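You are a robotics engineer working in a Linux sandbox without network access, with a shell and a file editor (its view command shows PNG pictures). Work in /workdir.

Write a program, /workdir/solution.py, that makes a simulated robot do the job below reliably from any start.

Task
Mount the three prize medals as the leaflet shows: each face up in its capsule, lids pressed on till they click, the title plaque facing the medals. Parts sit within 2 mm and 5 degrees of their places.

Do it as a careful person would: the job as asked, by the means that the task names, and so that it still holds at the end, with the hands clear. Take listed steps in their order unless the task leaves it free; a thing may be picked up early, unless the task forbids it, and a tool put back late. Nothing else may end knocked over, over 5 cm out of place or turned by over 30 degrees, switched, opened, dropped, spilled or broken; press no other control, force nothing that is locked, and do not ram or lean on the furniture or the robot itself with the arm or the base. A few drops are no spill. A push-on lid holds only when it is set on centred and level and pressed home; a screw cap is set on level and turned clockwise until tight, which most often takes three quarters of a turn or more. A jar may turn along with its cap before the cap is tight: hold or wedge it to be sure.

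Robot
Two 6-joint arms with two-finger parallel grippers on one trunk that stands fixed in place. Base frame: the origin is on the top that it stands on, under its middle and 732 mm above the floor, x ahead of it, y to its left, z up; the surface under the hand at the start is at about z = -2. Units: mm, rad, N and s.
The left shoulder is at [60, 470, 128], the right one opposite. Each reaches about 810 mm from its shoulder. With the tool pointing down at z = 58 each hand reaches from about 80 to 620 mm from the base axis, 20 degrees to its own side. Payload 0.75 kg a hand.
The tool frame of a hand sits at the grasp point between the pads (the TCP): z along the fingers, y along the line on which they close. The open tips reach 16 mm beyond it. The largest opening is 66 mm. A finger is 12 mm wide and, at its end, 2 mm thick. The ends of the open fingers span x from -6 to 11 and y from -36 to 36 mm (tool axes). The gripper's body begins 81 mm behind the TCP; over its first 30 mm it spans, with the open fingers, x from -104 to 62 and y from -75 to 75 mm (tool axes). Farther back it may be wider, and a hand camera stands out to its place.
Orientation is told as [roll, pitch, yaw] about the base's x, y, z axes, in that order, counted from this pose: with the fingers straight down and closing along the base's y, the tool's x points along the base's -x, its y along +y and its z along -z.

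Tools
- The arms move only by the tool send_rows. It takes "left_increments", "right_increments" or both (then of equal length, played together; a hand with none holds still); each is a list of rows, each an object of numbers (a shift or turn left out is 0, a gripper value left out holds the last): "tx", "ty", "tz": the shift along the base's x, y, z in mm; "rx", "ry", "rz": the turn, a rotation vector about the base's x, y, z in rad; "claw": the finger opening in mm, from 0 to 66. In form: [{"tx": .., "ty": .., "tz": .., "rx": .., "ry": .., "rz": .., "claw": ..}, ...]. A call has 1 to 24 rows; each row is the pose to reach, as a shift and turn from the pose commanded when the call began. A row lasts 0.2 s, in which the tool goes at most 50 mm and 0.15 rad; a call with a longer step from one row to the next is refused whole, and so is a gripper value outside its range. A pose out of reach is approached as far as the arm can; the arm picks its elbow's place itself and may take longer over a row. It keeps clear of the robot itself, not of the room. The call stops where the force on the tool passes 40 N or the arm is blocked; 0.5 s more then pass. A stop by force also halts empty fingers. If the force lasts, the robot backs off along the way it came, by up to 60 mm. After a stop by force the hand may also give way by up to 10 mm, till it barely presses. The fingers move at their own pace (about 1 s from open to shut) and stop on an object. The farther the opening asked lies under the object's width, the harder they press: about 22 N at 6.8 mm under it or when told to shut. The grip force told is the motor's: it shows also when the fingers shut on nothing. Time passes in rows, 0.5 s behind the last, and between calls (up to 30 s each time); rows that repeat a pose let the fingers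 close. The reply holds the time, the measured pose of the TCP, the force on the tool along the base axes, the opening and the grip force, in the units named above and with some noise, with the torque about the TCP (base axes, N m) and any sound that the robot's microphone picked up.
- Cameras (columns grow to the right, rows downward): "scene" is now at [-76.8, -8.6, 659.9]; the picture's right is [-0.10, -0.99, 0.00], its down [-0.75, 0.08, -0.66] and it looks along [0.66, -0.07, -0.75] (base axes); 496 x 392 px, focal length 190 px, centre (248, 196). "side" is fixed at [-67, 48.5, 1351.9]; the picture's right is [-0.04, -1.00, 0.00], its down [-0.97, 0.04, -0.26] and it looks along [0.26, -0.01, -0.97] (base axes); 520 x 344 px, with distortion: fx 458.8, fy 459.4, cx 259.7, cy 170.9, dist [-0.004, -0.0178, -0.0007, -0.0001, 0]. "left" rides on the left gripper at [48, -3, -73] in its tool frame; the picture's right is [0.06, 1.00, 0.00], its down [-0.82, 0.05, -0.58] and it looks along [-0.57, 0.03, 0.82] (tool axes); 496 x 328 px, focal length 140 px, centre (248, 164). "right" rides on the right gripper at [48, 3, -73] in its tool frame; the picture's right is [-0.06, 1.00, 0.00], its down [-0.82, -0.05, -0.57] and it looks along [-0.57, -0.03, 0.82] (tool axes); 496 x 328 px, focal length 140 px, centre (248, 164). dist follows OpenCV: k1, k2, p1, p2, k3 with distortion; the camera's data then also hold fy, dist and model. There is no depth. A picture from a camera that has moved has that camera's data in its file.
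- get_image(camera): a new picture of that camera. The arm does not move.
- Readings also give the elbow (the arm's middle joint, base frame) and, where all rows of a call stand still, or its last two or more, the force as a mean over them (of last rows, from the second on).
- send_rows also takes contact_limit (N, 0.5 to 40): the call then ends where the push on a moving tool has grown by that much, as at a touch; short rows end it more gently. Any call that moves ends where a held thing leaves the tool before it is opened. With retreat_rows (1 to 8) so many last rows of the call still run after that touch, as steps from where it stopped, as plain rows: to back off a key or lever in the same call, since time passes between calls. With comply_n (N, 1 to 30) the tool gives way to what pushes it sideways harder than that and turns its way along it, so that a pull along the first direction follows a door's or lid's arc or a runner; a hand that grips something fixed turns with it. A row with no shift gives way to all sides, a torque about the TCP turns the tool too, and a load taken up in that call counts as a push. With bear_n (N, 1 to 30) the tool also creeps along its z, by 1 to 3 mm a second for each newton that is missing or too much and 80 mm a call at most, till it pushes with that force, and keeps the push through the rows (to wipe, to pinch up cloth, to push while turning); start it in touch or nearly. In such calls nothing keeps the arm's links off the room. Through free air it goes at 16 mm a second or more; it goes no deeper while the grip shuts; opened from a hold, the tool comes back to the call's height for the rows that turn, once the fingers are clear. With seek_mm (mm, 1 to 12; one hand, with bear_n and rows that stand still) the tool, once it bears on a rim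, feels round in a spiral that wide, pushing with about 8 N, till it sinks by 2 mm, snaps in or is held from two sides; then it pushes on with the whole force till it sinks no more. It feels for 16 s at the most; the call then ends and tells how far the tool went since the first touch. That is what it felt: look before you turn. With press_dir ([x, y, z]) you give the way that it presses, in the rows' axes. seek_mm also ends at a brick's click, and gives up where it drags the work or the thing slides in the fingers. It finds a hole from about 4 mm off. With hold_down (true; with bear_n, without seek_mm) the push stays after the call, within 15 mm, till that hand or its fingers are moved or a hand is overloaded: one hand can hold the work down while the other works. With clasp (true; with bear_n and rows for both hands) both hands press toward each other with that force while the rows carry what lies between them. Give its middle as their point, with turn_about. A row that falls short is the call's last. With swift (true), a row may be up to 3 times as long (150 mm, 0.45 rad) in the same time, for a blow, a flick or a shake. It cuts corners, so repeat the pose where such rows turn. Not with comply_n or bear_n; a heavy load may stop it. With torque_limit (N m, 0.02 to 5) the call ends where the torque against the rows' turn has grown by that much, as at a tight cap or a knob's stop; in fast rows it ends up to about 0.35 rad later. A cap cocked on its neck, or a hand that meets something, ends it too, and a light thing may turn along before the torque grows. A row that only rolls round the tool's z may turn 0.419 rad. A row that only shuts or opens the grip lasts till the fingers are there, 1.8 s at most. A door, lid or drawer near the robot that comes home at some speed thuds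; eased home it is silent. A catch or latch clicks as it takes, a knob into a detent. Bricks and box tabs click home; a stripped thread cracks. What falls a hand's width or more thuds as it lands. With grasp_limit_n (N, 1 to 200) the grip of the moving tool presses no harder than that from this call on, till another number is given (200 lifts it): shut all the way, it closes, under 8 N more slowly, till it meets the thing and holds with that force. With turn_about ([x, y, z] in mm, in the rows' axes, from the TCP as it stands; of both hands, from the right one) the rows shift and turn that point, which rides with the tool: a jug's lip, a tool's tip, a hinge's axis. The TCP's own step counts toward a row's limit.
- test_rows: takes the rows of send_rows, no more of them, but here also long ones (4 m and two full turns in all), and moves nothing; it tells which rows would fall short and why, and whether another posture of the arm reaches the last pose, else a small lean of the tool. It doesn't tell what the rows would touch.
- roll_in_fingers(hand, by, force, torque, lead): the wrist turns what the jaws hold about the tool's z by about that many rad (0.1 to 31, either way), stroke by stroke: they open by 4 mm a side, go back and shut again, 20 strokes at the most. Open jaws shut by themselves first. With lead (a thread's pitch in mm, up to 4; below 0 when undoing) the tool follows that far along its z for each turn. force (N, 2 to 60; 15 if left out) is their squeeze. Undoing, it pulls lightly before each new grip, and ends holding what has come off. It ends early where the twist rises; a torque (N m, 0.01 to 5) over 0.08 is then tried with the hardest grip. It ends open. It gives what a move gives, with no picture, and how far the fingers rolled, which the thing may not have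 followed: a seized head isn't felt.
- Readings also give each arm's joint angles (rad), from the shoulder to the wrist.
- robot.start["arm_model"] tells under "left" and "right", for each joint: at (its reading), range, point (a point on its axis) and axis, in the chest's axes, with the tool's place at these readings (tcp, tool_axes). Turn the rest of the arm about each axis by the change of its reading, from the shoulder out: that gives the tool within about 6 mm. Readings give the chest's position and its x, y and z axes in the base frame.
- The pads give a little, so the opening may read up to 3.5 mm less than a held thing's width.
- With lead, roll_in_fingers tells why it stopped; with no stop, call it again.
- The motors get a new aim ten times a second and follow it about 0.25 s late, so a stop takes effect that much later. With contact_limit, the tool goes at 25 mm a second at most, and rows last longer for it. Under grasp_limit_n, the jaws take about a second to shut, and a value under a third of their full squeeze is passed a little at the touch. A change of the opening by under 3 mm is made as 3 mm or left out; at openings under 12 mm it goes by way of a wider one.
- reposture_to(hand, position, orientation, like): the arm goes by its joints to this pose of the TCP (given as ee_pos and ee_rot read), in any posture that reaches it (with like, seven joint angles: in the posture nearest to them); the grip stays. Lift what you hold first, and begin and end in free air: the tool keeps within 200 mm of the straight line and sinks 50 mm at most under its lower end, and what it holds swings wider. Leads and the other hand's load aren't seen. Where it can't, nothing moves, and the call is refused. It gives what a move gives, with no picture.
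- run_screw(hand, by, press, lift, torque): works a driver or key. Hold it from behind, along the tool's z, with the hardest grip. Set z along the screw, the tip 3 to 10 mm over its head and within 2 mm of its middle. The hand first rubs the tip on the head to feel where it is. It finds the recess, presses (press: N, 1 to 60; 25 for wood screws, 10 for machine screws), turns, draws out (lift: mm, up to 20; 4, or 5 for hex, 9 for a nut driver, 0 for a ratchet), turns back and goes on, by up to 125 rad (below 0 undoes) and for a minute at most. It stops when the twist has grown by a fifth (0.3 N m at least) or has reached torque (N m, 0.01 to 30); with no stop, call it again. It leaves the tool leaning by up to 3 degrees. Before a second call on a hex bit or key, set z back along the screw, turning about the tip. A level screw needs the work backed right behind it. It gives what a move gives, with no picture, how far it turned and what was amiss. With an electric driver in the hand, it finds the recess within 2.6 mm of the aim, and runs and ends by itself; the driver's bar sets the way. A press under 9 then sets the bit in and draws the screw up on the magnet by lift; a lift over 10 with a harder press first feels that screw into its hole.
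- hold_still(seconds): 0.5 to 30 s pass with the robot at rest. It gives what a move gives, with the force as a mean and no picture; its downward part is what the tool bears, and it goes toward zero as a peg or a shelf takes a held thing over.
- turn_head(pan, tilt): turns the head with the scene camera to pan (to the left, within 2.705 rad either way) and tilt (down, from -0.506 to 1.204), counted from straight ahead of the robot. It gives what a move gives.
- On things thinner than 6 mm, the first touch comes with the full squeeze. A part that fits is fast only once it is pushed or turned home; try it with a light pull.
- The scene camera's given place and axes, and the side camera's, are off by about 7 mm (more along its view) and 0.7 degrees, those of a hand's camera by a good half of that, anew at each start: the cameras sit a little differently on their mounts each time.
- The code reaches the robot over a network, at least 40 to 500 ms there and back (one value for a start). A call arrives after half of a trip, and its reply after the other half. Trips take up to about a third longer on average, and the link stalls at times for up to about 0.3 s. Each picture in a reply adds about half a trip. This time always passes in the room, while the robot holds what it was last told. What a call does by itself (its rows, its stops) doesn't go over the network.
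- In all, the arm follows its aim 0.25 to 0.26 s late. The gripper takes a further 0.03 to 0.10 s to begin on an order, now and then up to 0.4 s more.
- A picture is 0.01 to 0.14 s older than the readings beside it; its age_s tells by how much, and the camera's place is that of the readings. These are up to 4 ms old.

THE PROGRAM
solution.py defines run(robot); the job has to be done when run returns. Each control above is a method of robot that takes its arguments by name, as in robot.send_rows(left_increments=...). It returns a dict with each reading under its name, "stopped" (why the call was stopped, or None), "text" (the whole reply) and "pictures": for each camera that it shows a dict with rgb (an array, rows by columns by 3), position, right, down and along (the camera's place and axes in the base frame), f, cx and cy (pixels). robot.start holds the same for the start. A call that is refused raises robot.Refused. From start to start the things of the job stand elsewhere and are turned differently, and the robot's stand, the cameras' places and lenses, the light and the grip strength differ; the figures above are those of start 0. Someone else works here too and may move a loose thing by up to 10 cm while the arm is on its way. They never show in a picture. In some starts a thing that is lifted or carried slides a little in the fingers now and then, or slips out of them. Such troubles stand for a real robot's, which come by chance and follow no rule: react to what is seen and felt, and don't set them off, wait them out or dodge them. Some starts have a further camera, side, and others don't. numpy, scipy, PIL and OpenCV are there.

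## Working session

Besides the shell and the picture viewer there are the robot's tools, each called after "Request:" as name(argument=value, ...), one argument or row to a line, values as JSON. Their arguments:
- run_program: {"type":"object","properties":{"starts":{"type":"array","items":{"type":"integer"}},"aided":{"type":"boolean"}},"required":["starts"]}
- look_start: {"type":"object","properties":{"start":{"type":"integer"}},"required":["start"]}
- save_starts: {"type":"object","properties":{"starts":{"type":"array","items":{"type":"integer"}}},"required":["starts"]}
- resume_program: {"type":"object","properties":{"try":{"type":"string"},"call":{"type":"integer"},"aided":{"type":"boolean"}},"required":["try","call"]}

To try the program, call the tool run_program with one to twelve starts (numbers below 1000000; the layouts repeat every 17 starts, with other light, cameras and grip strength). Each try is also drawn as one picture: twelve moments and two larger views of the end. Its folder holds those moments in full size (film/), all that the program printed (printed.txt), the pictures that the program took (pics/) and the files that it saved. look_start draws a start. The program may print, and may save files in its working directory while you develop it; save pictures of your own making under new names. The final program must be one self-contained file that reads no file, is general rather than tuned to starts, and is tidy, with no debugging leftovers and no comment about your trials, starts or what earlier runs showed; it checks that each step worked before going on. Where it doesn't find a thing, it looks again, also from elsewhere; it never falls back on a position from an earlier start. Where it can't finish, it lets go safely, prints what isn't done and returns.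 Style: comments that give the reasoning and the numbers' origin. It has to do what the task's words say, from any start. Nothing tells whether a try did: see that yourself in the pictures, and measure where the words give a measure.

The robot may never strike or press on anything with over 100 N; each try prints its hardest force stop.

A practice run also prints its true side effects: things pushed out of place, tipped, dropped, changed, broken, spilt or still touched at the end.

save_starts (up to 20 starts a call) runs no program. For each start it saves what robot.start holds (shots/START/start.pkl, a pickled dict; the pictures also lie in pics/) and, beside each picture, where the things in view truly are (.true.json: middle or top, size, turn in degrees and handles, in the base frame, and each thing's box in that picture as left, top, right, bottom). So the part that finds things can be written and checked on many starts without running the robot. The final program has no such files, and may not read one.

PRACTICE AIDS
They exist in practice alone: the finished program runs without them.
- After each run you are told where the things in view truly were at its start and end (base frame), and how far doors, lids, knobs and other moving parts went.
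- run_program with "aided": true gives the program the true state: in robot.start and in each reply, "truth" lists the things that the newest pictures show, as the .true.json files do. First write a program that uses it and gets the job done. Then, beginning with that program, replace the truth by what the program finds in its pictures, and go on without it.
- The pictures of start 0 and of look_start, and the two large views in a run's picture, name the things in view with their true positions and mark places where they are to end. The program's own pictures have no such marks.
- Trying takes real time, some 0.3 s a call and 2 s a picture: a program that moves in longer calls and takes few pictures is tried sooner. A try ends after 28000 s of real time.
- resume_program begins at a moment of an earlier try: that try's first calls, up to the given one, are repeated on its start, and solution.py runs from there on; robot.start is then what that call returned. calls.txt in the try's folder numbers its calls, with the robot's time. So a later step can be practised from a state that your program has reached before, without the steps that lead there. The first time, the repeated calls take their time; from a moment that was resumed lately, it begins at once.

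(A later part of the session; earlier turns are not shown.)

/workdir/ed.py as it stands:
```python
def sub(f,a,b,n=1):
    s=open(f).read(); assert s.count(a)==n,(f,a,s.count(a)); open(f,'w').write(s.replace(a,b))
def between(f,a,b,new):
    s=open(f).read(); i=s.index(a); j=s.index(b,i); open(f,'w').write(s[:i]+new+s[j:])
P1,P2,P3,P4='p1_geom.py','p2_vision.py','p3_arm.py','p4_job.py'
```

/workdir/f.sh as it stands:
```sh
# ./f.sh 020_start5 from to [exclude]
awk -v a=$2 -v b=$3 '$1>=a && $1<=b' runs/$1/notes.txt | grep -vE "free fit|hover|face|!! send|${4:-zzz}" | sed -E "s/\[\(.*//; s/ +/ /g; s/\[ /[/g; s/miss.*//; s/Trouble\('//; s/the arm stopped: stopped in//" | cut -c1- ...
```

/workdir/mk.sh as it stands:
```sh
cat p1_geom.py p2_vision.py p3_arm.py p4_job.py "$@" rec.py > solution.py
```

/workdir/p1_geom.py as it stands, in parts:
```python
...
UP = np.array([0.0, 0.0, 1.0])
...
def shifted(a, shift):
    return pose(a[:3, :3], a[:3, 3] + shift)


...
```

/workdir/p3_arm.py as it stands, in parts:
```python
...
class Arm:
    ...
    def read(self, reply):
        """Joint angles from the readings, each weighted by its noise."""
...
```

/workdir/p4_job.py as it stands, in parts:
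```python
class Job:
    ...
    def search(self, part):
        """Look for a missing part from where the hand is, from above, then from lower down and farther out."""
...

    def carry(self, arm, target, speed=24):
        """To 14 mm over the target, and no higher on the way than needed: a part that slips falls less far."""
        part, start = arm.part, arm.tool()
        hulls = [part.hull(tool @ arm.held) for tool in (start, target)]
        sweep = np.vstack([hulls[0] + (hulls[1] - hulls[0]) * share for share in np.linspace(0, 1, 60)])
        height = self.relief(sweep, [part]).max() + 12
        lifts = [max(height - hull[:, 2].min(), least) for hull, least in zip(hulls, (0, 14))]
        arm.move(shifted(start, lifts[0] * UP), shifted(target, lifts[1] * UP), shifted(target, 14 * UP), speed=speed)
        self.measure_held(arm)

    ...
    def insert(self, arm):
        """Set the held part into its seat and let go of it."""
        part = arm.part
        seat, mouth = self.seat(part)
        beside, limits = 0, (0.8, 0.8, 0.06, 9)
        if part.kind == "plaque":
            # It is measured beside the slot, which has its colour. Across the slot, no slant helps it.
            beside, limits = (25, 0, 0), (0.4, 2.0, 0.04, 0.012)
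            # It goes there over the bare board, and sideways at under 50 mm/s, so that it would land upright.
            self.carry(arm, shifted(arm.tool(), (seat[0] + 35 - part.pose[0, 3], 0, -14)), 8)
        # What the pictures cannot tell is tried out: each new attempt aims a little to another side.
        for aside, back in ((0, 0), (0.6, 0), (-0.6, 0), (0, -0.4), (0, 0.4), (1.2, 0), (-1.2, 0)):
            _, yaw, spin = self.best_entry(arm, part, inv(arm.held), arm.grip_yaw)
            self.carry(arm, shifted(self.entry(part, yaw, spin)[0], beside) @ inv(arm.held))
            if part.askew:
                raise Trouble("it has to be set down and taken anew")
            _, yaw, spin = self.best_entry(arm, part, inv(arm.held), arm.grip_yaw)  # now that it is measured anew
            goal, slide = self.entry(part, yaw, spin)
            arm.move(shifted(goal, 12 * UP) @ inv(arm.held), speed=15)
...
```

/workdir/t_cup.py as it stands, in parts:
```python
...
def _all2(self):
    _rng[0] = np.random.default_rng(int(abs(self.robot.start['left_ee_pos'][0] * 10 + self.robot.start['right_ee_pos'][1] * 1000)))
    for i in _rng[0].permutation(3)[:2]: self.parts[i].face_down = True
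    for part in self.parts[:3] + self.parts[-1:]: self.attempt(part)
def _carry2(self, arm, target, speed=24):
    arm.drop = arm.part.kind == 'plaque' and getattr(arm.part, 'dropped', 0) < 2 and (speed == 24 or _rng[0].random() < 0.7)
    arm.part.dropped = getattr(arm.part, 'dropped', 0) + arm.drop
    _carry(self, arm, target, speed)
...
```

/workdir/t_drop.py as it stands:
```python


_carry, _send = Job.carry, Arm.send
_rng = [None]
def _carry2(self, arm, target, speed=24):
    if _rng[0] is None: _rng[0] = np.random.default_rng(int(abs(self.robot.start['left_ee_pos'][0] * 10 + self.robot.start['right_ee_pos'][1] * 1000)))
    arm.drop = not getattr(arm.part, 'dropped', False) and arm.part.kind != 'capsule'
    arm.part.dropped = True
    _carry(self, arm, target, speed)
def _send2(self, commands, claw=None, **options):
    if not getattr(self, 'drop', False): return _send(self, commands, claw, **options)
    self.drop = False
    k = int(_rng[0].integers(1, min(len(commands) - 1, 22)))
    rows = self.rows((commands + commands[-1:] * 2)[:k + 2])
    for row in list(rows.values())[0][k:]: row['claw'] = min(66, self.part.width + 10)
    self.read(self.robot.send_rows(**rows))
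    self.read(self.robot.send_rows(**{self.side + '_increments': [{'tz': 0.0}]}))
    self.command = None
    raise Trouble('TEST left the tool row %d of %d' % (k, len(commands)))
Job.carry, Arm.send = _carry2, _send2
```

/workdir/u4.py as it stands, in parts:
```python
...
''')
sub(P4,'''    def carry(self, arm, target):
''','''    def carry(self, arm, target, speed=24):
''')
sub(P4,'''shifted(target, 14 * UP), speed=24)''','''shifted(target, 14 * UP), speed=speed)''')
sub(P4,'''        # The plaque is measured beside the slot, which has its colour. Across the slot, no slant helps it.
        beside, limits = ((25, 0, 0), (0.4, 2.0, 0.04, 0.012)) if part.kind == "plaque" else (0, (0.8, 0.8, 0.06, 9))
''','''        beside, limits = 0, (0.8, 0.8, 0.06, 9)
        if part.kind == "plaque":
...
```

Request:
run_program(
  starts=[248,249,250,251,252,253,254,255],
  aided=true,
)

```text
start 248: the program ran to its end; ended at 973 s after 665 calls; force stops 0; side effects: none; picture: runs/041_start248/film.png
truly, at the start (base frame, mm): small capsule cup middle [249.0, 387.0, 22.0], turned 82.0 degrees; bronze prize medal middle [372.0, 84.0, 25.0], turned -88.0 degrees; large capsule cup middle [211.0, 243.0, 22.0], turned 112.0 degrees; gold prize medal middle [376.0, -6.0, 25.0], turned -88.0 degrees; medium capsule cup middle [322.0, 411.0, 15.0], turned -175.0 degrees; silver prize medal middle [369.0, 179.0, 25.0], turned -88.0 degrees; title plaque middle [387.0, 300.0, 29.0], turned -88.0 degrees; small capsule lid middle [367.0, -105.0, 18.0], turned -51.0 degrees; large capsule lid middle [242.0, -220.0, 18.0], turned -170.0 degrees; medium capsule lid middle [185.0, -103.0, 16.0], turned 69.0 degrees; numbering press knob middle [315.0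, -493.0, 74.0], turned to -0.0 degrees (shut 0.0, open 18.0); numbering press middle [319.0, -493.0, 42.0], turned -88.0 degrees; postcard bundle middle [617.0, -497.0, 54.0], turned -107.0 degrees; postcard bundle middle [606.0, -487.0, 32.0], turned -81.0 degrees; postage printer print key middle [573.0, -273.0, 130.0], slid to -0.0 (shut 0.0, open 3.0); postcard bundle middle [611.0, -492.0, 10.0], turned -98.0 degrees
truly, at the end (base frame, mm): small capsule cup middle [240.0, 231.0, 22.0], turned 137.0 degrees; bronze prize medal middle [372.0, 84.0, 25.0], turned -88.0 degrees; large capsule cup middle [252.0, 79.0, 38.0], turned 105.0 degrees; gold prize medal middle [376.0, -6.0, 25.0], turned -88.0 degrees; medium capsule cup middle [136.0, 52.0, 22.0], turned 10.0 degrees; silver prize medal middle [369.0, 179.0, 25.0], turned -88.0 degrees; title plaque middle [301.0, 81.0, 45.0], turned -88.0 degrees; small capsule lid middle [367.0, -105.0, 18.0], turned -51.0 degrees; large capsule lid middle [242.0, -220.0, 18.0], turned -170.0 degrees; medium capsule lid middle [185.0, -103.0, 16.0], turned 69.0 degrees; numbering press knob middle [315.0, -493.0, 74.0], turned to -0.0 degrees (shut 0.0, open 18.0); numbering press middle [319.0, -493.0, 42.0], turned -88.0 degrees; library seal press lever middle [249.0, 655.0, 132.0], turned to -0.0 degrees (shut 0.0, open 26.0); library seal press seal die middle [276.0, 656.0, 58.0], slid to -0.0 (shut 0.0, open 16.0); sleeve heat sealer bar middle [568.0, 437.0, 96.0], turned to -0.0 degrees (shut 0.0, open 24.0); library seal press middle [276.0, 656.0, 49.0], turned -88.0 degrees
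truly, parts that move: numbering press knob turns from 0 (shut) to 18 (open) degrees: -0 at the start, -0 to -0 on the way, -0 at the end; postage printer print key slides from 0 (shut) to 3 (open) mm: -0 at the start, -0 to -0 on the way, -0 at the end; library seal press lever turns from 0 (shut) to 26 (open) degrees: -0 at the start, -0 to -0 on the way, -0 at the end; library seal press seal die slides from 0 (shut) to 16 (open) mm: -0 at the start, -0 to -0 on the way, -0 at the end; sleeve heat sealer bar turns from 0 (shut) to 24 (open) degrees: -0 at the start, -0 to -0 on the way, -0 at the end
small cup: it is not to be found
medium cup: it is not to be found
Not done: small cup, medium cup, large medal, small medal, medium medal, large lid, small lid, medium lid, large capsule, small capsule, medium capsule

start 249: the program ran to its end; ended at 433 s after 281 calls; force stops 0; side effects: none; picture: runs/041_start249/film.png
truly, at the start (base frame, mm): small capsule cup middle [223.0, 310.0, 21.0], turned 29.0 degrees; bronze prize medal middle [376.0, -9.0, 24.0], turned -96.0 degrees; large capsule cup middle [269.0, 226.0, 21.0], turned -37.0 degrees; gold prize medal middle [367.0, -98.0, 24.0], turned -96.0 degrees; medium capsule cup middle [381.0, 292.0, 21.0], turned 25.0 degrees; silver prize medal middle [385.0, 86.0, 24.0], turned -96.0 degrees; title plaque middle [420.0, 203.0, 28.0], turned -96.0 degrees; small capsule lid middle [360.0, -231.0, 17.0], turned 71.0 degrees; large capsule lid middle [141.0, -258.0, 11.0], turned -126.0 degrees; medium capsule lid middle [224.0, -166.0, 17.0], turned -96.0 degrees; medal stand middle [266.0, 2.0, 25.0], turned -96.0 degrees; medal board middle [311.0, -2.0, 10.0], turned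 -96.0 degrees; library seal press lever middle [332.0, 574.0, 131.0], turned to -0.0 degrees (shut 0.0, open 26.0); medal leaflet middle [550.0, -55.0, 131.0], turned -96.0 degrees; library seal press seal die middle [359.0, 571.0, 57.0], slid to -0.0 (shut 0.0, open 16.0); sleeve heat sealer bar middle [618.0, 314.0, 95.0], turned to -0.0 degrees (shut 0.0, open 24.0)
truly, at the end (base frame, mm): small capsule cup middle [263.0, 80.0, 37.0], turned 15.0 degrees; bronze prize medal middle [376.0, -8.0, 24.0], turned -96.0 degrees; large capsule cup middle [256.0, 4.0, 37.0], turned 62.0 degrees; gold prize medal middle [367.0, -98.0, 24.0], turned -96.0 degrees; medium capsule cup middle [248.0, -74.0, 37.0], turned 147.0 degrees; silver prize medal middle [385.0, 86.0, 24.0], turned -96.0 degrees; title plaque middle [305.0, -1.0, 44.0], turned -96.0 degrees; small capsule lid middle [360.0, -231.0, 17.0], turned 71.0 degrees; large capsule lid middle [141.0, -258.0, 11.0], turned -126.0 degrees; medium capsule lid middle [224.0, -166.0, 17.0], turned -96.0 degrees; library seal press lever middle [332.0, 574.0, 131.0], turned to -0.0 degrees (shut 0.0, open 26.0); numbering press knob middle [239.0, -573.0, 73.0], turned to -0.0 degrees (shut 0.0, open 18.0); library seal press seal die middle [359.0, 571.0, 57.0], slid to -0.0 (shut 0.0, open 16.0); postage printer print key middle [525.0, -390.0, 128.0], slid to -0.0 (shut 0.0, open 3.0); numbering press middle [243.0, -573.0, 41.0], turned -96.0 degrees; library seal press middle [359.0, 571.0, 48.0], turned -96.0 degrees
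truly, parts that move: library seal press lever turns from 0 (shut) to 26 (open) degrees: -0 at the start, -0 to -0 on the way, -0 at the end; library seal press seal die slides from 0 (shut) to 16 (open) mm: -0 at the start, -0 to -0 on the way, -0 at the end; sleeve heat sealer bar turns from 0 (shut) to 24 (open) degrees: -0 at the start, -0 to -0 on the way, -0 at the end; numbering press knob turns from 0 (shut) to 18 (open) degrees: -0 at the start, -0 to -0 on the way, -0 at the end; postage printer print key slides from 0 (shut) to 3 (open) mm: -0 at the start, -0 to -0 on the way, -0 at the end
Not done: large medal, small medal, medium medal, large lid, small lid, medium lid, large capsule, small capsule, medium capsule

start 250: the program ran to its end; ended at 896 s after 613 calls; force stops 0; side effects: none; picture: runs/041_start250/film.png
truly, at the start (base frame, mm): small capsule cup middle [180.0, 273.0, 8.0], turned 28.0 degrees; bronze prize medal middle [352.0, -71.0, 25.0], turned -95.0 degrees; large capsule cup middle [315.0, 251.0, 19.0], turned -45.0 degrees; gold prize medal middle [345.0, -160.0, 25.0], turned -95.0 degrees; medium capsule cup middle [327.0, 161.0, 22.0], turned -59.0 degrees; silver prize medal middle [360.0, 24.0, 25.0], turned -95.0 degrees; title plaque middle [393.0, 142.0, 29.0], turned -95.0 degrees; small capsule lid middle [324.0, -307.0, 18.0], turned 79.0 degrees; large capsule lid middle [144.0, -329.0, 18.0], turned -40.0 degrees; medium capsule lid middle [239.0, -227.0, 18.0], turned 80.0 degrees; medal stand middle [243.0, -62.0, 26.0], turned -95.0 degrees; medal board middle [287.0, -65.0, 11.0], turned -95.0 degrees; library seal press lever middle [300.0, 511.0, 132.0], turned to -0.0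 degrees (shut 0.0, open 26.0); sleeve heat sealer bar middle [590.0, 255.0, 96.0], turned to -0.0 degrees (shut 0.0, open 24.0); library seal press seal die middle [327.0, 508.0, 58.0], slid to -0.0 (shut 0.0, open 16.0); medal leaflet middle [563.0, -157.0, 132.0], turned -95.0 degrees
truly, at the end (base frame, mm): small capsule cup middle [127.0, 95.0, 8.0], turned 131.0 degrees; bronze prize medal middle [352.0, -71.0, 25.0], turned -95.0 degrees; large capsule cup middle [232.0, -61.0, 38.0], turned -163.0 degrees; gold prize medal middle [344.0, -161.0, 25.0], turned -95.0 degrees; medium capsule cup middle [225.0, -139.0, 38.0], turned 179.0 degrees; silver prize medal middle [360.0, 24.0, 25.0], turned -95.0 degrees; title plaque middle [281.0, -64.0, 45.0], turned -95.0 degrees; small capsule lid middle [324.0, -307.0, 18.0], turned 79.0 degrees; large capsule lid middle [144.0, -329.0, 18.0], turned -40.0 degrees; medium capsule lid middle [238.0, -227.0, 18.0], turned 80.0 degrees; library seal press lever middle [300.0, 511.0, 132.0], turned to -0.0 degrees (shut 0.0, open 26.0); library seal press seal die middle [327.0, 508.0, 58.0], slid to -0.0 (shut 0.0, open 16.0); library seal press middle [327.0, 508.0, 49.0], turned -95.0 degrees; postage printer print key middle [507.0, -450.0, 129.0], slid to -0.0 (shut 0.0, open 3.0); numbering press knob middle [224.0, -637.0, 74.0], turned to -0.0 degrees (shut 0.0, open 18.0); postage printer middle [519.0, -451.0, 62.0], turned -95.0 degrees
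truly, parts that move: library seal press lever turns from 0 (shut) to 26 (open) degrees: -0 at the start, -0 to -0 on the way, -0 at the end; sleeve heat sealer bar turns from 0 (shut) to 24 (open) degrees: -0 at the start, -0 to -0 on the way, -0 at the end; library seal press seal die slides from 0 (shut) to 16 (open) mm: -0 at the start, -0 to -0 on the way, -0 at the end; hole punch lever turns from 0 (shut) to 20 (open) degrees: -0 at the start, -0 to -0 on the way, -0 at the end; postage printer print key slides from 0 (shut) to 3 (open) mm: -0 at the start, -0 to -0 on the way, -0 at the end; numbering press knob turns from 0 (shut) to 18 (open) degrees: -0 at the start, -0 to -0 on the way, -0 at the end
small cup: it is not to be found
Not done: small cup, large medal, small medal, medium medal, large lid, small lid, medium lid, large capsule, small capsule, medium capsule

start 251: the program ran to its end; ended at 973 s after 718 calls; force stops 0; side effects: none; picture: runs/041_start251/film.png
truly, at the start (base frame, mm): small capsule cup middle [264.0, 352.0, 20.0], turned 69.0 degrees; bronze prize medal middle [360.0, 43.0, 23.0], turned -93.0 degrees; large capsule cup middle [295.0, 254.0, 20.0], turned 69.0 degrees; gold prize medal middle [356.0, -47.0, 23.0], turned -93.0 degrees; medium capsule cup middle [341.0, 323.0, 20.0], turned 4.0 degrees; silver prize medal middle [365.0, 138.0, 23.0], turned -93.0 degrees; title plaque middle [394.0, 257.0, 27.0], turned -93.0 degrees; small capsule lid middle [291.0, -136.0, 16.0], turned -139.0 degrees; large capsule lid middle [225.0, -246.0, 16.0], turned 147.0 degrees; medium capsule lid middle [217.0, -122.0, 16.0], turned -93.0 degrees; numbering press knob middle [251.0,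 -527.0, 72.0], turned to -0.0 degrees (shut 0.0, open 18.0); postage printer print key middle [528.0, -331.0, 127.0], slid to -0.0 (shut 0.0, open 3.0); postcard bundle middle [552.0, -557.0, 52.0], turned -112.0 degrees; postcard bundle middle [542.0, -547.0, 30.0], turned -86.0 degrees; numbering press middle [255.0, -527.0, 40.0], turned -93.0 degrees; postage printer middle [540.0, -331.0, 60.0], turned -93.0 degrees
truly, at the end (base frame, mm): small capsule cup middle [243.0, 126.0, 36.0], turned 41.0 degrees; bronze prize medal middle [360.0, 43.0, 23.0], turned -93.0 degrees; large capsule cup middle [240.0, 49.0, 36.0], turned 20.0 degrees; gold prize medal middle [356.0, -47.0, 23.0], turned -93.0 degrees; medium capsule cup middle [236.0, -28.0, 36.0], turned -52.0 degrees; silver prize medal middle [365.0, 138.0, 23.0], turned -93.0 degrees; title plaque middle [289.0, 46.0, 43.0], turned -93.0 degrees; small capsule lid middle [291.0, -136.0, 16.0], turned -139.0 degrees; large capsule lid middle [224.0, -246.0, 16.0], turned 147.0 degrees; medium capsule lid middle [217.0, -122.0, 16.0], turned -93.0 degrees; numbering press knob middle [251.0, -527.0, 72.0], turned to -0.0 degrees (shut 0.0, open 18.0); library seal press lever middle [288.0, 622.0, 130.0], turned to -0.0 degrees (shut 0.0, open 26.0); numbering press middle [255.0, -527.0, 40.0], turned -93.0 degrees; library seal press seal die middle [315.0, 621.0, 56.0], slid to -0.0 (shut 0.0, open 16.0); postage printer print key middle [528.0, -331.0, 127.0], slid to -0.0 (shut 0.0, open 3.0); library seal press middle [315.0, 621.0, 47.0], turned -93.0 degrees
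truly, parts that move: numbering press knob turns from 0 (shut) to 18 (open) degrees: -0 at the start, -0 to -0 on the way, -0 at the end; postage printer print key slides from 0 (shut) to 3 (open) mm: -0 at the start, -0 to -0 on the way, -0 at the end; library seal press lever turns from 0 (shut) to 26 (open) degrees: -0 at the start, -0 to -0 on the way, -0 at the end; library seal press seal die slides from 0 (shut) to 16 (open) mm: -0 at the start, -0 to -0 on the way, -0 at the end; sleeve heat sealer bar turns from 0 (shut) to 24 (open) degrees: -0 at the start, -0 to -0 on the way, -0 at the end
Not done: large medal, small medal, medium medal, large lid, small lid, medium lid, large capsule, small capsule, medium capsule

start 252: the program ran to its end; ended at 1268 s after 725 calls; force stops 0; side effects: none; picture: runs/041_start252/film.png
truly, at the start (base frame, mm): small capsule cup middle [174.0, 216.0, 14.0], turned 161.0 degrees; bronze prize medal middle [347.0, -70.0, 24.0], turned -97.0 degrees; large capsule cup middle [263.0, 111.0, 21.0], turned 1.0 degrees; gold prize medal middle [336.0, -159.0, 24.0], turned -97.0 degrees; medium capsule cup middle [389.0, 230.0, 21.0], turned -109.0 degrees; silver prize medal middle [358.0, 24.0, 24.0], turned -97.0 degrees; title plaque middle [394.0, 141.0, 28.0], turned -97.0 degrees; small capsule lid middle [289.0, -238.0, 17.0], turned 53.0 degrees; large capsule lid middle [139.0, -255.0, 17.0], turned 18.0 degrees; medium capsule lid middle [279.0, -318.0, 17.0], turned -127.0 degrees; medal board middle [282.0, -63.0, 10.0], turned -97.0 degrees; medal stand middle [237.0, -57.0, 25.0], turned -97.0 degrees; medal leaflet middle [556.0, -102.0, 131.0], turned -94.0 degrees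; library seal press lever middle [313.0, 513.0, 131.0], turned to -0.0 degrees (shut 0.0, open 26.0); picture postcard middle [701.0, -16.0, 307.0], turned -97.0 degrees; picture postcard middle [682.0, -175.0, 307.0], turned -97.0 degrees
truly, at the end (base frame, mm): small capsule cup middle [236.0, 20.0, 37.0], turned -4.0 degrees; bronze prize medal middle [347.0, -70.0, 24.0], turned -97.0 degrees; large capsule cup middle [227.0, -55.0, 37.0], turned -86.0 degrees; gold prize medal middle [336.0, -159.0, 24.0], turned -97.0 degrees; medium capsule cup middle [219.0, -134.0, 37.0], turned -149.0 degrees; silver prize medal middle [358.0, 24.0, 24.0], turned -97.0 degrees; title plaque middle [368.0, 147.0, 14.0], turned -98.0 degrees; small capsule lid middle [289.0, -238.0, 17.0], turned 53.0 degrees; large capsule lid middle [139.0, -255.0, 17.0], turned 18.0 degrees; medium capsule lid middle [279.0, -318.0, 17.0], turned -127.0 degrees; library seal press lever middle [313.0, 513.0, 131.0], turned to -0.0 degrees (shut 0.0, open 26.0); library seal press seal die middle [340.0, 510.0, 57.0], slid to -0.0 (shut 0.0, open 16.0); postage printer print key middle [489.0, -454.0, 128.0], slid to -0.0 (shut 0.0, open 3.0); library seal press middle [340.0, 510.0, 48.0], turned -97.0 degrees; numbering press knob middle [201.0, -632.0, 73.0], turned to -0.0 degrees (shut 0.0, open 18.0); postage printer middle [502.0, -456.0, 61.0], turned -97.0 degrees
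truly, parts that move: library seal press lever turns from 0 (shut) to 26 (open) degrees: -0 at the start, -0 to -0 on the way, -0 at the end; library seal press seal die slides from 0 (shut) to 16 (open) mm: -0 at the start, -0 to -0 on the way, -0 at the end; postage printer print key slides from 0 (shut) to 3 (open) mm: -0 at the start, -0 to -0 on the way, -0 at the end; numbering press knob turns from 0 (shut) to 18 (open) degrees: -0 at the start, -0 to -0 on the way, -0 at the end; sleeve heat sealer bar turns from 0 (shut) to 24 (open) degrees: -0 at the start, -0 to -0 on the way, -0 at the end; coin counting bank zero key slides from 0 (shut) to 3 (open) mm: -0 at the start, -0 to -0 on the way, -0 at the end; hole punch lever turns from 0 (shut) to 20 (open) degrees: -0 at the start, -0 to -0 on the way, -0 at the end
title plaque: it is not to be found
Not done: large medal, small medal, medium medal, large lid, small lid, medium lid, large capsule, small capsule, medium capsule, title plaque

start 253: the program ran to its end; ended at 1424 s after 990 calls; force stops 0; side effects: none; picture: runs/041_start253/film.png
truly, at the start (base frame, mm): small capsule cup middle [399.0, 243.0, 18.0], turned -88.0 degrees; bronze prize medal middle [351.0, -71.0, 25.0], turned -96.0 degrees; large capsule cup middle [280.0, 95.0, 22.0], turned 82.0 degrees; gold prize medal middle [341.0, -161.0, 25.0], turned -96.0 degrees; medium capsule cup middle [322.0, 176.0, 22.0], turned 71.0 degrees; silver prize medal middle [361.0, 23.0, 25.0], turned -96.0 degrees; title plaque middle [398.0, 140.0, 30.0], turned -96.0 degrees; small capsule lid middle [326.0, -251.0, 18.0], turned -71.0 degrees; large capsule lid middle [148.0, -344.0, 18.0], turned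 175.0 degrees; medium capsule lid middle [324.0, -365.0, 18.0], turned 56.0 degrees; medal stand middle [242.0, -59.0, 27.0], turned -96.0 degrees; medal board middle [286.0, -64.0, 12.0], turned -96.0 degrees; medal leaflet middle [528.0, -125.0, 132.0], turned -95.0 degrees; sleeve heat sealer bar middle [597.0, 248.0, 96.0], turned to -0.0 degrees (shut 0.0, open 24.0); sleeve heat sealer middle [586.0, 250.0, 38.0], turned -96.0 degrees; library seal press lever middle [314.0, 512.0, 132.0], turned to -0.0 degrees (shut 0.0, open 26.0)
truly, at the end (base frame, mm): small capsule cup middle [239.0, 18.0, 38.0], turned 150.0 degrees; bronze prize medal middle [351.0, -71.0, 25.0], turned -96.0 degrees; large capsule cup middle [231.0, -58.0, 38.0], turned -71.0 degrees; gold prize medal middle [341.0, -161.0, 25.0], turned -96.0 degrees; medium capsule cup middle [222.0, -136.0, 38.0], turned 104.0 degrees; silver prize medal middle [361.0, 23.0, 25.0], turned -96.0 degrees; title plaque middle [415.0, 136.0, 22.0], turned -97.0 degrees; small capsule lid middle [325.0, -252.0, 18.0], turned -71.0 degrees; large capsule lid middle [147.0, -345.0, 17.0], turned 174.0 degrees; medium capsule lid middle [324.0, -365.0, 18.0], turned 56.0 degrees; library seal press lever middle [314.0, 512.0, 132.0], turned to -0.0 degrees (shut 0.0, open 26.0); library seal press seal die middle [341.0, 509.0, 58.0], slid to -0.0 (shut 0.0, open 16.0); postage printer print key middle [495.0, -455.0, 130.0], slid to -0.0 (shut 0.0, open 3.0); library seal press middle [341.0, 509.0, 50.0], turned -96.0 degrees; numbering press knob middle [207.0, -634.0, 75.0], turned to -0.0 degrees (shut 0.0, open 18.0); postage printer middle [508.0, -456.0, 62.0], turned -96.0 degrees
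truly, parts that move: sleeve heat sealer bar turns from 0 (shut) to 24 (open) degrees: -0 at the start, -0 to -0 on the way, -0 at the end; library seal press lever turns from 0 (shut) to 26 (open) degrees: -0 at the start, -0 to -0 on the way, -0 at the end; library seal press seal die slides from 0 (shut) to 16 (open) mm: -0 at the start, -0 to -0 on the way, -0 at the end; postage printer print key slides from 0 (shut) to 3 (open) mm: -0 at the start, -0 to -0 on the way, -0 at the end; numbering press knob turns from 0 (shut) to 18 (open) degrees: -0 at the start, -0 to -0 on the way, -0 at the end; hole punch lever turns from 0 (shut) to 20 (open) degrees: -0 at the start, -0 to -0 on the way, -0 at the end
title plaque: neither hand can take it
Not done: large medal, small medal, medium medal, large lid, small lid, medium lid, large capsule, small capsule, medium capsule, title plaque

start 254: the program ran to its end; ended at 1702 s after 953 calls; force stops 0; side effects: none; picture: runs/041_start254/film.png
truly, at the start (base frame, mm): small capsule cup middle [146.0, 311.0, 14.0], turned -157.0 degrees; bronze prize medal middle [374.0, 68.0, 21.0], turned -83.0 degrees; large capsule cup middle [245.0, 244.0, 18.0], turned 100.0 degrees; gold prize medal middle [385.0, -21.0, 21.0], turned -83.0 degrees; medium capsule cup middle [295.0, 364.0, 18.0], turned -118.0 degrees; silver prize medal middle [363.0, 162.0, 21.0], turned -83.0 degrees; title plaque middle [372.0, 284.0, 26.0], turned -83.0 degrees; small capsule lid middle [390.0, -177.0, 14.0], turned 45.0 degrees; large capsule lid middle [243.0, -228.0, 14.0], turned 119.0 degrees; medium capsule lid middle [310.0, -124.0, 14.0], turned 99.0 degrees; numbering press knob middle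 [363.0, -512.0, 71.0], turned to -0.0 degrees (shut 0.0, open 18.0); numbering press middle [367.0, -512.0, 39.0], turned -83.0 degrees; sleeve heat sealer bar middle [541.0, 436.0, 92.0], turned to -0.0 degrees (shut 0.0, open 24.0); library seal press lever middle [206.0, 627.0, 128.0], turned to -0.0 degrees (shut 0.0, open 26.0); postage printer print key middle [603.0, -272.0, 126.0], slid to -0.0 (shut 0.0, open 3.0); sleeve heat sealer middle [530.0, 434.0, 34.0], turned -83.0 degrees
truly, at the end (base frame, mm): small capsule cup middle [246.0, 130.0, 34.0], turned -175.0 degrees; bronze prize medal middle [374.0, 68.0, 21.0], turned -83.0 degrees; large capsule cup middle [255.0, 53.0, 34.0], turned 82.0 degrees; gold prize medal middle [385.0, -21.0, 21.0], turned -83.0 degrees; medium capsule cup middle [264.0, -24.0, 34.0], turned -22.0 degrees; silver prize medal middle [363.0, 162.0, 21.0], turned -83.0 degrees; title plaque middle [304.0, 60.0, 42.0], turned -83.0 degrees; small capsule lid middle [389.0, -177.0, 14.0], turned 45.0 degrees; large capsule lid middle [242.0, -228.0, 14.0], turned 119.0 degrees; medium capsule lid middle [310.0, -124.0, 14.0], turned 99.0 degrees; numbering press knob middle [363.0, -512.0, 71.0], turned to -0.0 degrees (shut 0.0, open 18.0); library seal press lever middle [206.0, 627.0, 128.0], turned to -0.0 degrees (shut 0.0, open 26.0); numbering press middle [367.0, -512.0, 39.0], turned -83.0 degrees; library seal press seal die middle [232.0, 630.0, 55.0], slid to -0.0 (shut 0.0, open 16.0); sleeve heat sealer bar middle [541.0, 436.0, 92.0], turned to -0.0 degrees (shut 0.0, open 24.0); library seal press middle [232.0, 630.0, 46.0], turned -83.0 degrees
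truly, parts that move: numbering press knob turns from 0 (shut) to 18 (open) degrees: -0 at the start, -0 to -0 on the way, -0 at the end; sleeve heat sealer bar turns from 0 (shut) to 24 (open) degrees: -0 at the start, -0 to -0 on the way, -0 at the end; library seal press lever turns from 0 (shut) to 26 (open) degrees: -0 at the start, -0 to -0 on the way, -0 at the end; postage printer print key slides from 0 (shut) to 3 (open) mm: -0 at the start, -0 to -0 on the way, -0 at the end; library seal press seal die slides from 0 (shut) to 16 (open) mm: -0 at the start, -0 to -0 on the way, -0 at the end
Not done: large medal, small medal, medium medal, large lid, small lid, medium lid, large capsule, small capsule, medium capsule

start 255: the program ran to its end; ended at 402 s after 238 calls; force stops 0; side effects: none; picture: runs/041_start255/film.png
truly, at the start (base frame, mm): small capsule cup middle [248.0, 296.0, 20.0], turned -15.0 degrees; bronze prize medal middle [383.0, 2.0, 23.0], turned -96.0 degrees; large capsule cup middle [267.0, 190.0, 20.0], turned -96.0 degrees; gold prize medal middle [374.0, -87.0, 23.0], turned -96.0 degrees; medium capsule cup middle [316.0, 295.0, 20.0], turned -161.0 degrees; silver prize medal middle [393.0, 97.0, 23.0], turned -96.0 degrees; title plaque middle [428.0, 214.0, 28.0], turned -96.0 degrees; small capsule lid middle [381.0, -193.0, 16.0], turned 84.0 degrees; large capsule lid middle [161.0, -301.0, 10.0], turned -45.0 degrees; medium capsule lid middle [169.0, -154.0, 13.0], turned -169.0 degrees; postage printer print key middle [531.0, -380.0, 128.0], slid to -0.0 (shut 0.0, open 3.0); numbering press knob middle [244.0, -562.0, 73.0], turned to -0.0 degrees (shut 0.0, open 18.0); postage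 printer middle [543.0, -381.0, 60.0], turned -96.0 degrees; postcard bundle middle [543.0, -608.0, 53.0], turned -115.0 degrees; postcard bundle middle [533.0, -597.0, 31.0], turned -89.0 degrees; numbering press middle [248.0, -562.0, 41.0], turned -96.0 degrees
truly, at the end (base frame, mm): small capsule cup middle [271.0, 91.0, 36.0], turned -51.0 degrees; bronze prize medal middle [383.0, 2.0, 23.0], turned -96.0 degrees; large capsule cup middle [263.0, 16.0, 36.0], turned -107.0 degrees; gold prize medal middle [374.0, -87.0, 23.0], turned -96.0 degrees; medium capsule cup middle [256.0, -62.0, 36.0], turned 166.0 degrees; silver prize medal middle [393.0, 97.0, 23.0], turned -96.0 degrees; title plaque middle [312.0, 11.0, 44.0], turned -96.0 degrees; small capsule lid middle [381.0, -193.0, 16.0], turned 84.0 degrees; large capsule lid middle [161.0, -301.0, 10.0], turned -45.0 degrees; medium capsule lid middle [169.0, -154.0, 13.0], turned -169.0 degrees; library seal press lever middle [342.0, 585.0, 130.0], turned to -0.0 degrees (shut 0.0, open 26.0); numbering press knob middle [244.0, -562.0, 73.0], turned to -0.0 degrees (shut 0.0, open 18.0); library seal press seal die middle [369.0, 582.0, 56.0], slid to -0.0 (shut 0.0, open 16.0); numbering press middle [248.0, -562.0, 41.0], turned -96.0 degrees; postage printer print key middle [531.0, -380.0, 128.0], slid to -0.0 (shut 0.0, open 3.0); library seal press middle [369.0, 582.0, 48.0], turned -96.0 degrees
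truly, parts that move: postage printer print key slides from 0 (shut) to 3 (open) mm: -0 at the start, -0 to -0 on the way, -0 at the end; numbering press knob turns from 0 (shut) to 18 (open) degrees: -0 at the start, -0 to -0 on the way, -0 at the end; library seal press lever turns from 0 (shut) to 26 (open) degrees: -0 at the start, -0 to -0 on the way, -0 at the end; library seal press seal die slides from 0 (shut) to 16 (open) mm: -0 at the start, -0 to -0 on the way, -0 at the end; sleeve heat sealer bar turns from 0 (shut) to 24 (open) degrees: -0 at the start, -0 to -0 on the way, -0 at the end
Not done: large medal, small medal, medium medal, large lid, small lid, medium lid, large capsule, small capsule, medium capsule
```

```bash
cd /workdir; cat > u6.py <<'E'
import re,sys,glob
for f in sorted(glob.glob('runs/%s_*/notes.txt'%sys.argv[1])):
    o=[];last=None
    for l in open(f):
        w=l.split(); t=re.search(r'(?:TRUE|old) \[(.*?)\] t(\d+)',l); s=None
        if w[1]=='PLAN':
            k=w[2][0]+w[3][0]
            if k!=last: s='\n   '+k+':'; last=k
        elif w[1]=='at' and t: s='f'+t[2]
        elif w[1]=='found' and int(w[0])>30 and t: s='F'+t[2]+('(%d:%s)'%(int(w[0]),','.join('%.0f'%float(x) for x in t[1].split()[:2])) if w[3]=='plaque' and not (o and o[-1].startswith('!it is not w')) else '')
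        elif w[1]=='touch': s='T%.0f'%float(w[2])
        elif w[1] in('TROUBLE','HOPELESS'): s='!'+(l.split('row ')[1].split("'")[0].replace(' of ','/')[:6] if 'TEST' in l else l.split("'")[1].replace('the arm stopped: stopped in','')[:11])
        if s and not (len(o)>3 and o[-2]==s and o[-1]==o[-3]): o.append(s)
        elif s: o.pop()
    print(f[9:17],*o)
E
python3 u6.py 041 | cut -c1-330
```

```text
start248 
   lc: 
   sc: f59 f95 !it is not t 
   mc: f59 f119 F151 !it lies oth !out of reac !out of reac !out of reac !it lies oth T5 f124 f68 F40 !it does not !it does not !it lies oth !it does not !it does not !it is not w F180 !it is not t 
   tp: !1/18 F0(603:75,215) !7/18 F0(625:71,146) T0
start249 
   lc: f59 f99 F23 T-0 
   sc: 
   mc: f59 f113 F31 T0 
   tp: !5/16 F0(200:118,218) !3/18 F0(231:76,213) !it lies oth T-0
start250 
   lc: 
   sc: f60 f109 !it is not t 
   mc: f59 f116 F180 !it lies oth !it lies oth T10 F180 !it does not !it does not !it lies oth T6 f123 f55 F0 T0 
   tp: !1/16 F0(550:132,214) !9/16 F0(578:94,215) T0
start251 
   lc: f60 f140 F180 !it lies oth !it does not !it does not !it does not T5 f121 f56 F0 T-0 
   sc: 
   mc: f60 f125 F180 !it lies oth T5 f122 f54 F0 T-1 
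   tp: !13/16 F0(660:76,214) !5/7 F0(682:76,214) T-0
start252 
   lc: f60 f117 F180 !it lies oth T6 !it is not w F180 !it lies oth T10 F171 T10 F180 !it does not T6 !it does not f117 f42 F0 T-0 
   sc: f60 f117 F24 T0 
   mc: !it is not w F0 T-0 
   tp: !9/16 F0(598:86,218) !1/9 T-6 !it is not t
start253 
   lc: f59 f114 F180 !it lies oth T9 F173 !it does not !it does not !it lies oth !it does not !it does not !it lies oth T5 f121 f59 F0 T0 F41 
   sc: T-0 
   mc: f59 f143 F180 !it lies oth T9 F172 T5 f118 f34 F0 T-1 
   tp: !3/16 F113(926:152,213) !it is not w F113 !where no ha F113(969:152,213) !where no ha F113(989:152,213) !neither han
start254 
   lc: 
   sc: f60 f116 F0 T0 
   mc: f60 f102 F160 !it lies oth !it lies oth !it does not T5 !it does not !it is not w F180 !it lies oth !it does not !it does not !it lies oth 
   tp: !11/16 F0(889:84,217) !1/8 F0(911:84,216) T0
start255 
   lc: !it is not w T-1 
   sc: f59 f116 F32 T-0 
   mc: 
   tp: !8/16 F0(174:102,216) !4/18 F0(196:73,198) T-1
```

```bash
cd /workdir && cat > u7.py <<'E'
from ed import *
sub(P4,'''    def carry(self, arm, target, speed=24):
''','''    def carry(self, arm, target):
''')
sub(P4,'''shifted(target, 14 * UP), speed=speed)''','''shifted(target, 14 * UP), speed=24)''')
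between(P4,'''        beside, limits = 0, (0.8''','''        # What the pictures cannot tell''','''        # The plaque is measured beside the slot, which has its colour. Across the slot, no slant helps it.
        beside, limits = ((25, 0, 0), (0.4, 2.0, 0.04, 0.012)) if part.kind == "plaque" else (0, (0.8, 0.8, 0.06, 9))
''')
sub('t_drop.py','target, speed=24','target'); sub('t_drop.py','target, speed)','target)')
s=open('t_cup.py').read().replace('target, speed=24','target').replace('target, speed)','target)').replace(" and (speed == 24 or _rng[0].random() < 0.7)","")
open('t_cup.py','w').write(s)
s=s.replace("    for i in _rng[0].permutation(3)[:2]: self.parts[i].face_down = True\n","").replace("k = int(_rng[0].integers(1, min(len(commands) - 1, 22)))","k = int(_rng[0].integers(3, max(5, len(commands) - 7)))")
open('t_pd.py','w').write(s)
E
python3 u7.py; ./mk.sh t_pd.py; python3 -c "import solution"; python3 u6.py 041 | grep -A3 start254 | tail -1 | cut -c200-; ./f.sh 041_start253 95 175 "pre" | cut -c1-105 | head -40; grep -B3 -A3 "found large cup.*t41" runs/041_start253/notes.txt | cut -c1-120
```

```text
98 found large cup 0.28 0.75 at [-9.6 1.3 18. ] t14.1 TRUE [-9.9 1.5 19.2] t173
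98 PLAN large cup 0.19 right yaw 73.16 lean 0.00 direct True
100 measure 0.53 51 at [-10. -0.1 18.4] t10.8 TRUE [-9.9 1. 19.1] t173 
103 measure 0.47 45 at [-10.5 -0.4 18.6] t9.7 TRUE [-10. 0.9 19. ] t173 
107 grip 50.20 jump [0.3 -0.3 0. ]
109 held [3.5 0. 26.5] d [0. 0. 0.] False at [-10.3 -0.8 42.9] t9.6 TRUE [-10. 0.9 44. ] t172 
111 held [3.5 0. 26.5] d [0. 0. 0.] False at [-11.5 0.9 39.7] t5.7 TRUE [-11.4 2.2 40.9] t169 
115 bite [-0.6 -2. -3.2] F [-0.9 -3.6 2.6]
116 slid [-1.1 -4. -3.6] of [-0.8 -2.5 -0. ] F [-1.5 -2.9 1.2]
118 sunk [-1. -3.3 2.8] tips 29.31 F [-2.2 -6. 10.3] at [-11.4 -3.3 18.8] t3.7 TRUE [-11.1 -2. 19.9] t171
121 held [1.5 -0.1 27. ] d [-2. 0.5 -5.3] True at [-8.6 2.4 35.1] t10.6 TRUE [-9.2 3.1 37. ] t172 
125 bite [0. -1.8 -3.6] F [-1.9 -4.5 2.3]
126 slid [-0.4 -3.9 -3.8] of [-0.8 -2.5 -0. ] F [-0.6 -2.8 0.8]
128 sunk [-0.7 -3.6 2.2] tips 29.49 F [-2. -5.7 10.6] at [-11.1 -3.6 18.2] t3.6 TRUE [-11. -3.1 19.9] t17
131 held [0.7 -0. 26.2] d [-0.8 -0.8 -3.6] True at [-9. 3.3 37. ] t9.1 TRUE [-9.4 3.9 38. ] t172 
141 bite [-0.8 -0.9 -3.9] F [-0.3 -3.4 1.1]
142 slid [-1.5 -3.3 -4.2] of [-0.8 -2.5 -0. ] F [-0.7 -4.6 1.7]
144 sunk [-0.9 -2.8 2. ] tips 28.55 F [-1.4 -5.5 11.4] at [-11.3 -2.8 18. ] t3.7 TRUE [-11.2 -1.1 19.9] t
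147 held [-2.2 -0.2 26.8] d [-2.9 0.6 -15.6] True at [-8.8 4.9 34.4] t20.9 TRUE [-8.9 5.5 37.5] t173 
153 bite [-0.2 0.4 -1.8] F [1.7 -0.6 3.9]
154 slid [-2.5 -1.4 -2.2] of [-1.9 -1.8 -0. ] F [0.9 0.2 1.5]
156 sunk [-3.7 -3. 2.2] tips 29.52 F [-1. -2.6 8.2] at [-14.1 -3. 18.2] t3.3 TRUE [-13. -0.5 21.9] t166
159 held [-3.2 -0.1 24.6] d [-1. -2.2 -0.1] True at [-9.3 2.1 36.3] t5.5 TRUE [-10.2 3. 38.9] t169 
167 bite [-1.4 -2.6 -4.6] F [-0.7 -2.1 0.8]
168 slid [-3.7 -3.4 -4.3] of [-1.9 -1.8 -0. ] F [-1.3 -3.2 1.2]
170 sunk [-3.4 -3.2 2.4] tips 27.36 F [-0.5 -5.4 8.4] at [-13.8 -3.2 18.4] t3.5 TRUE [-13.8 -2.6 20.9] t1
173 held [-0.9 -0. 21.4] d [2.4 -3.2 9.3] True at [-10.2 0.8 39.6] t3.9 TRUE [-11.1 1.1 37.9] t171 
```

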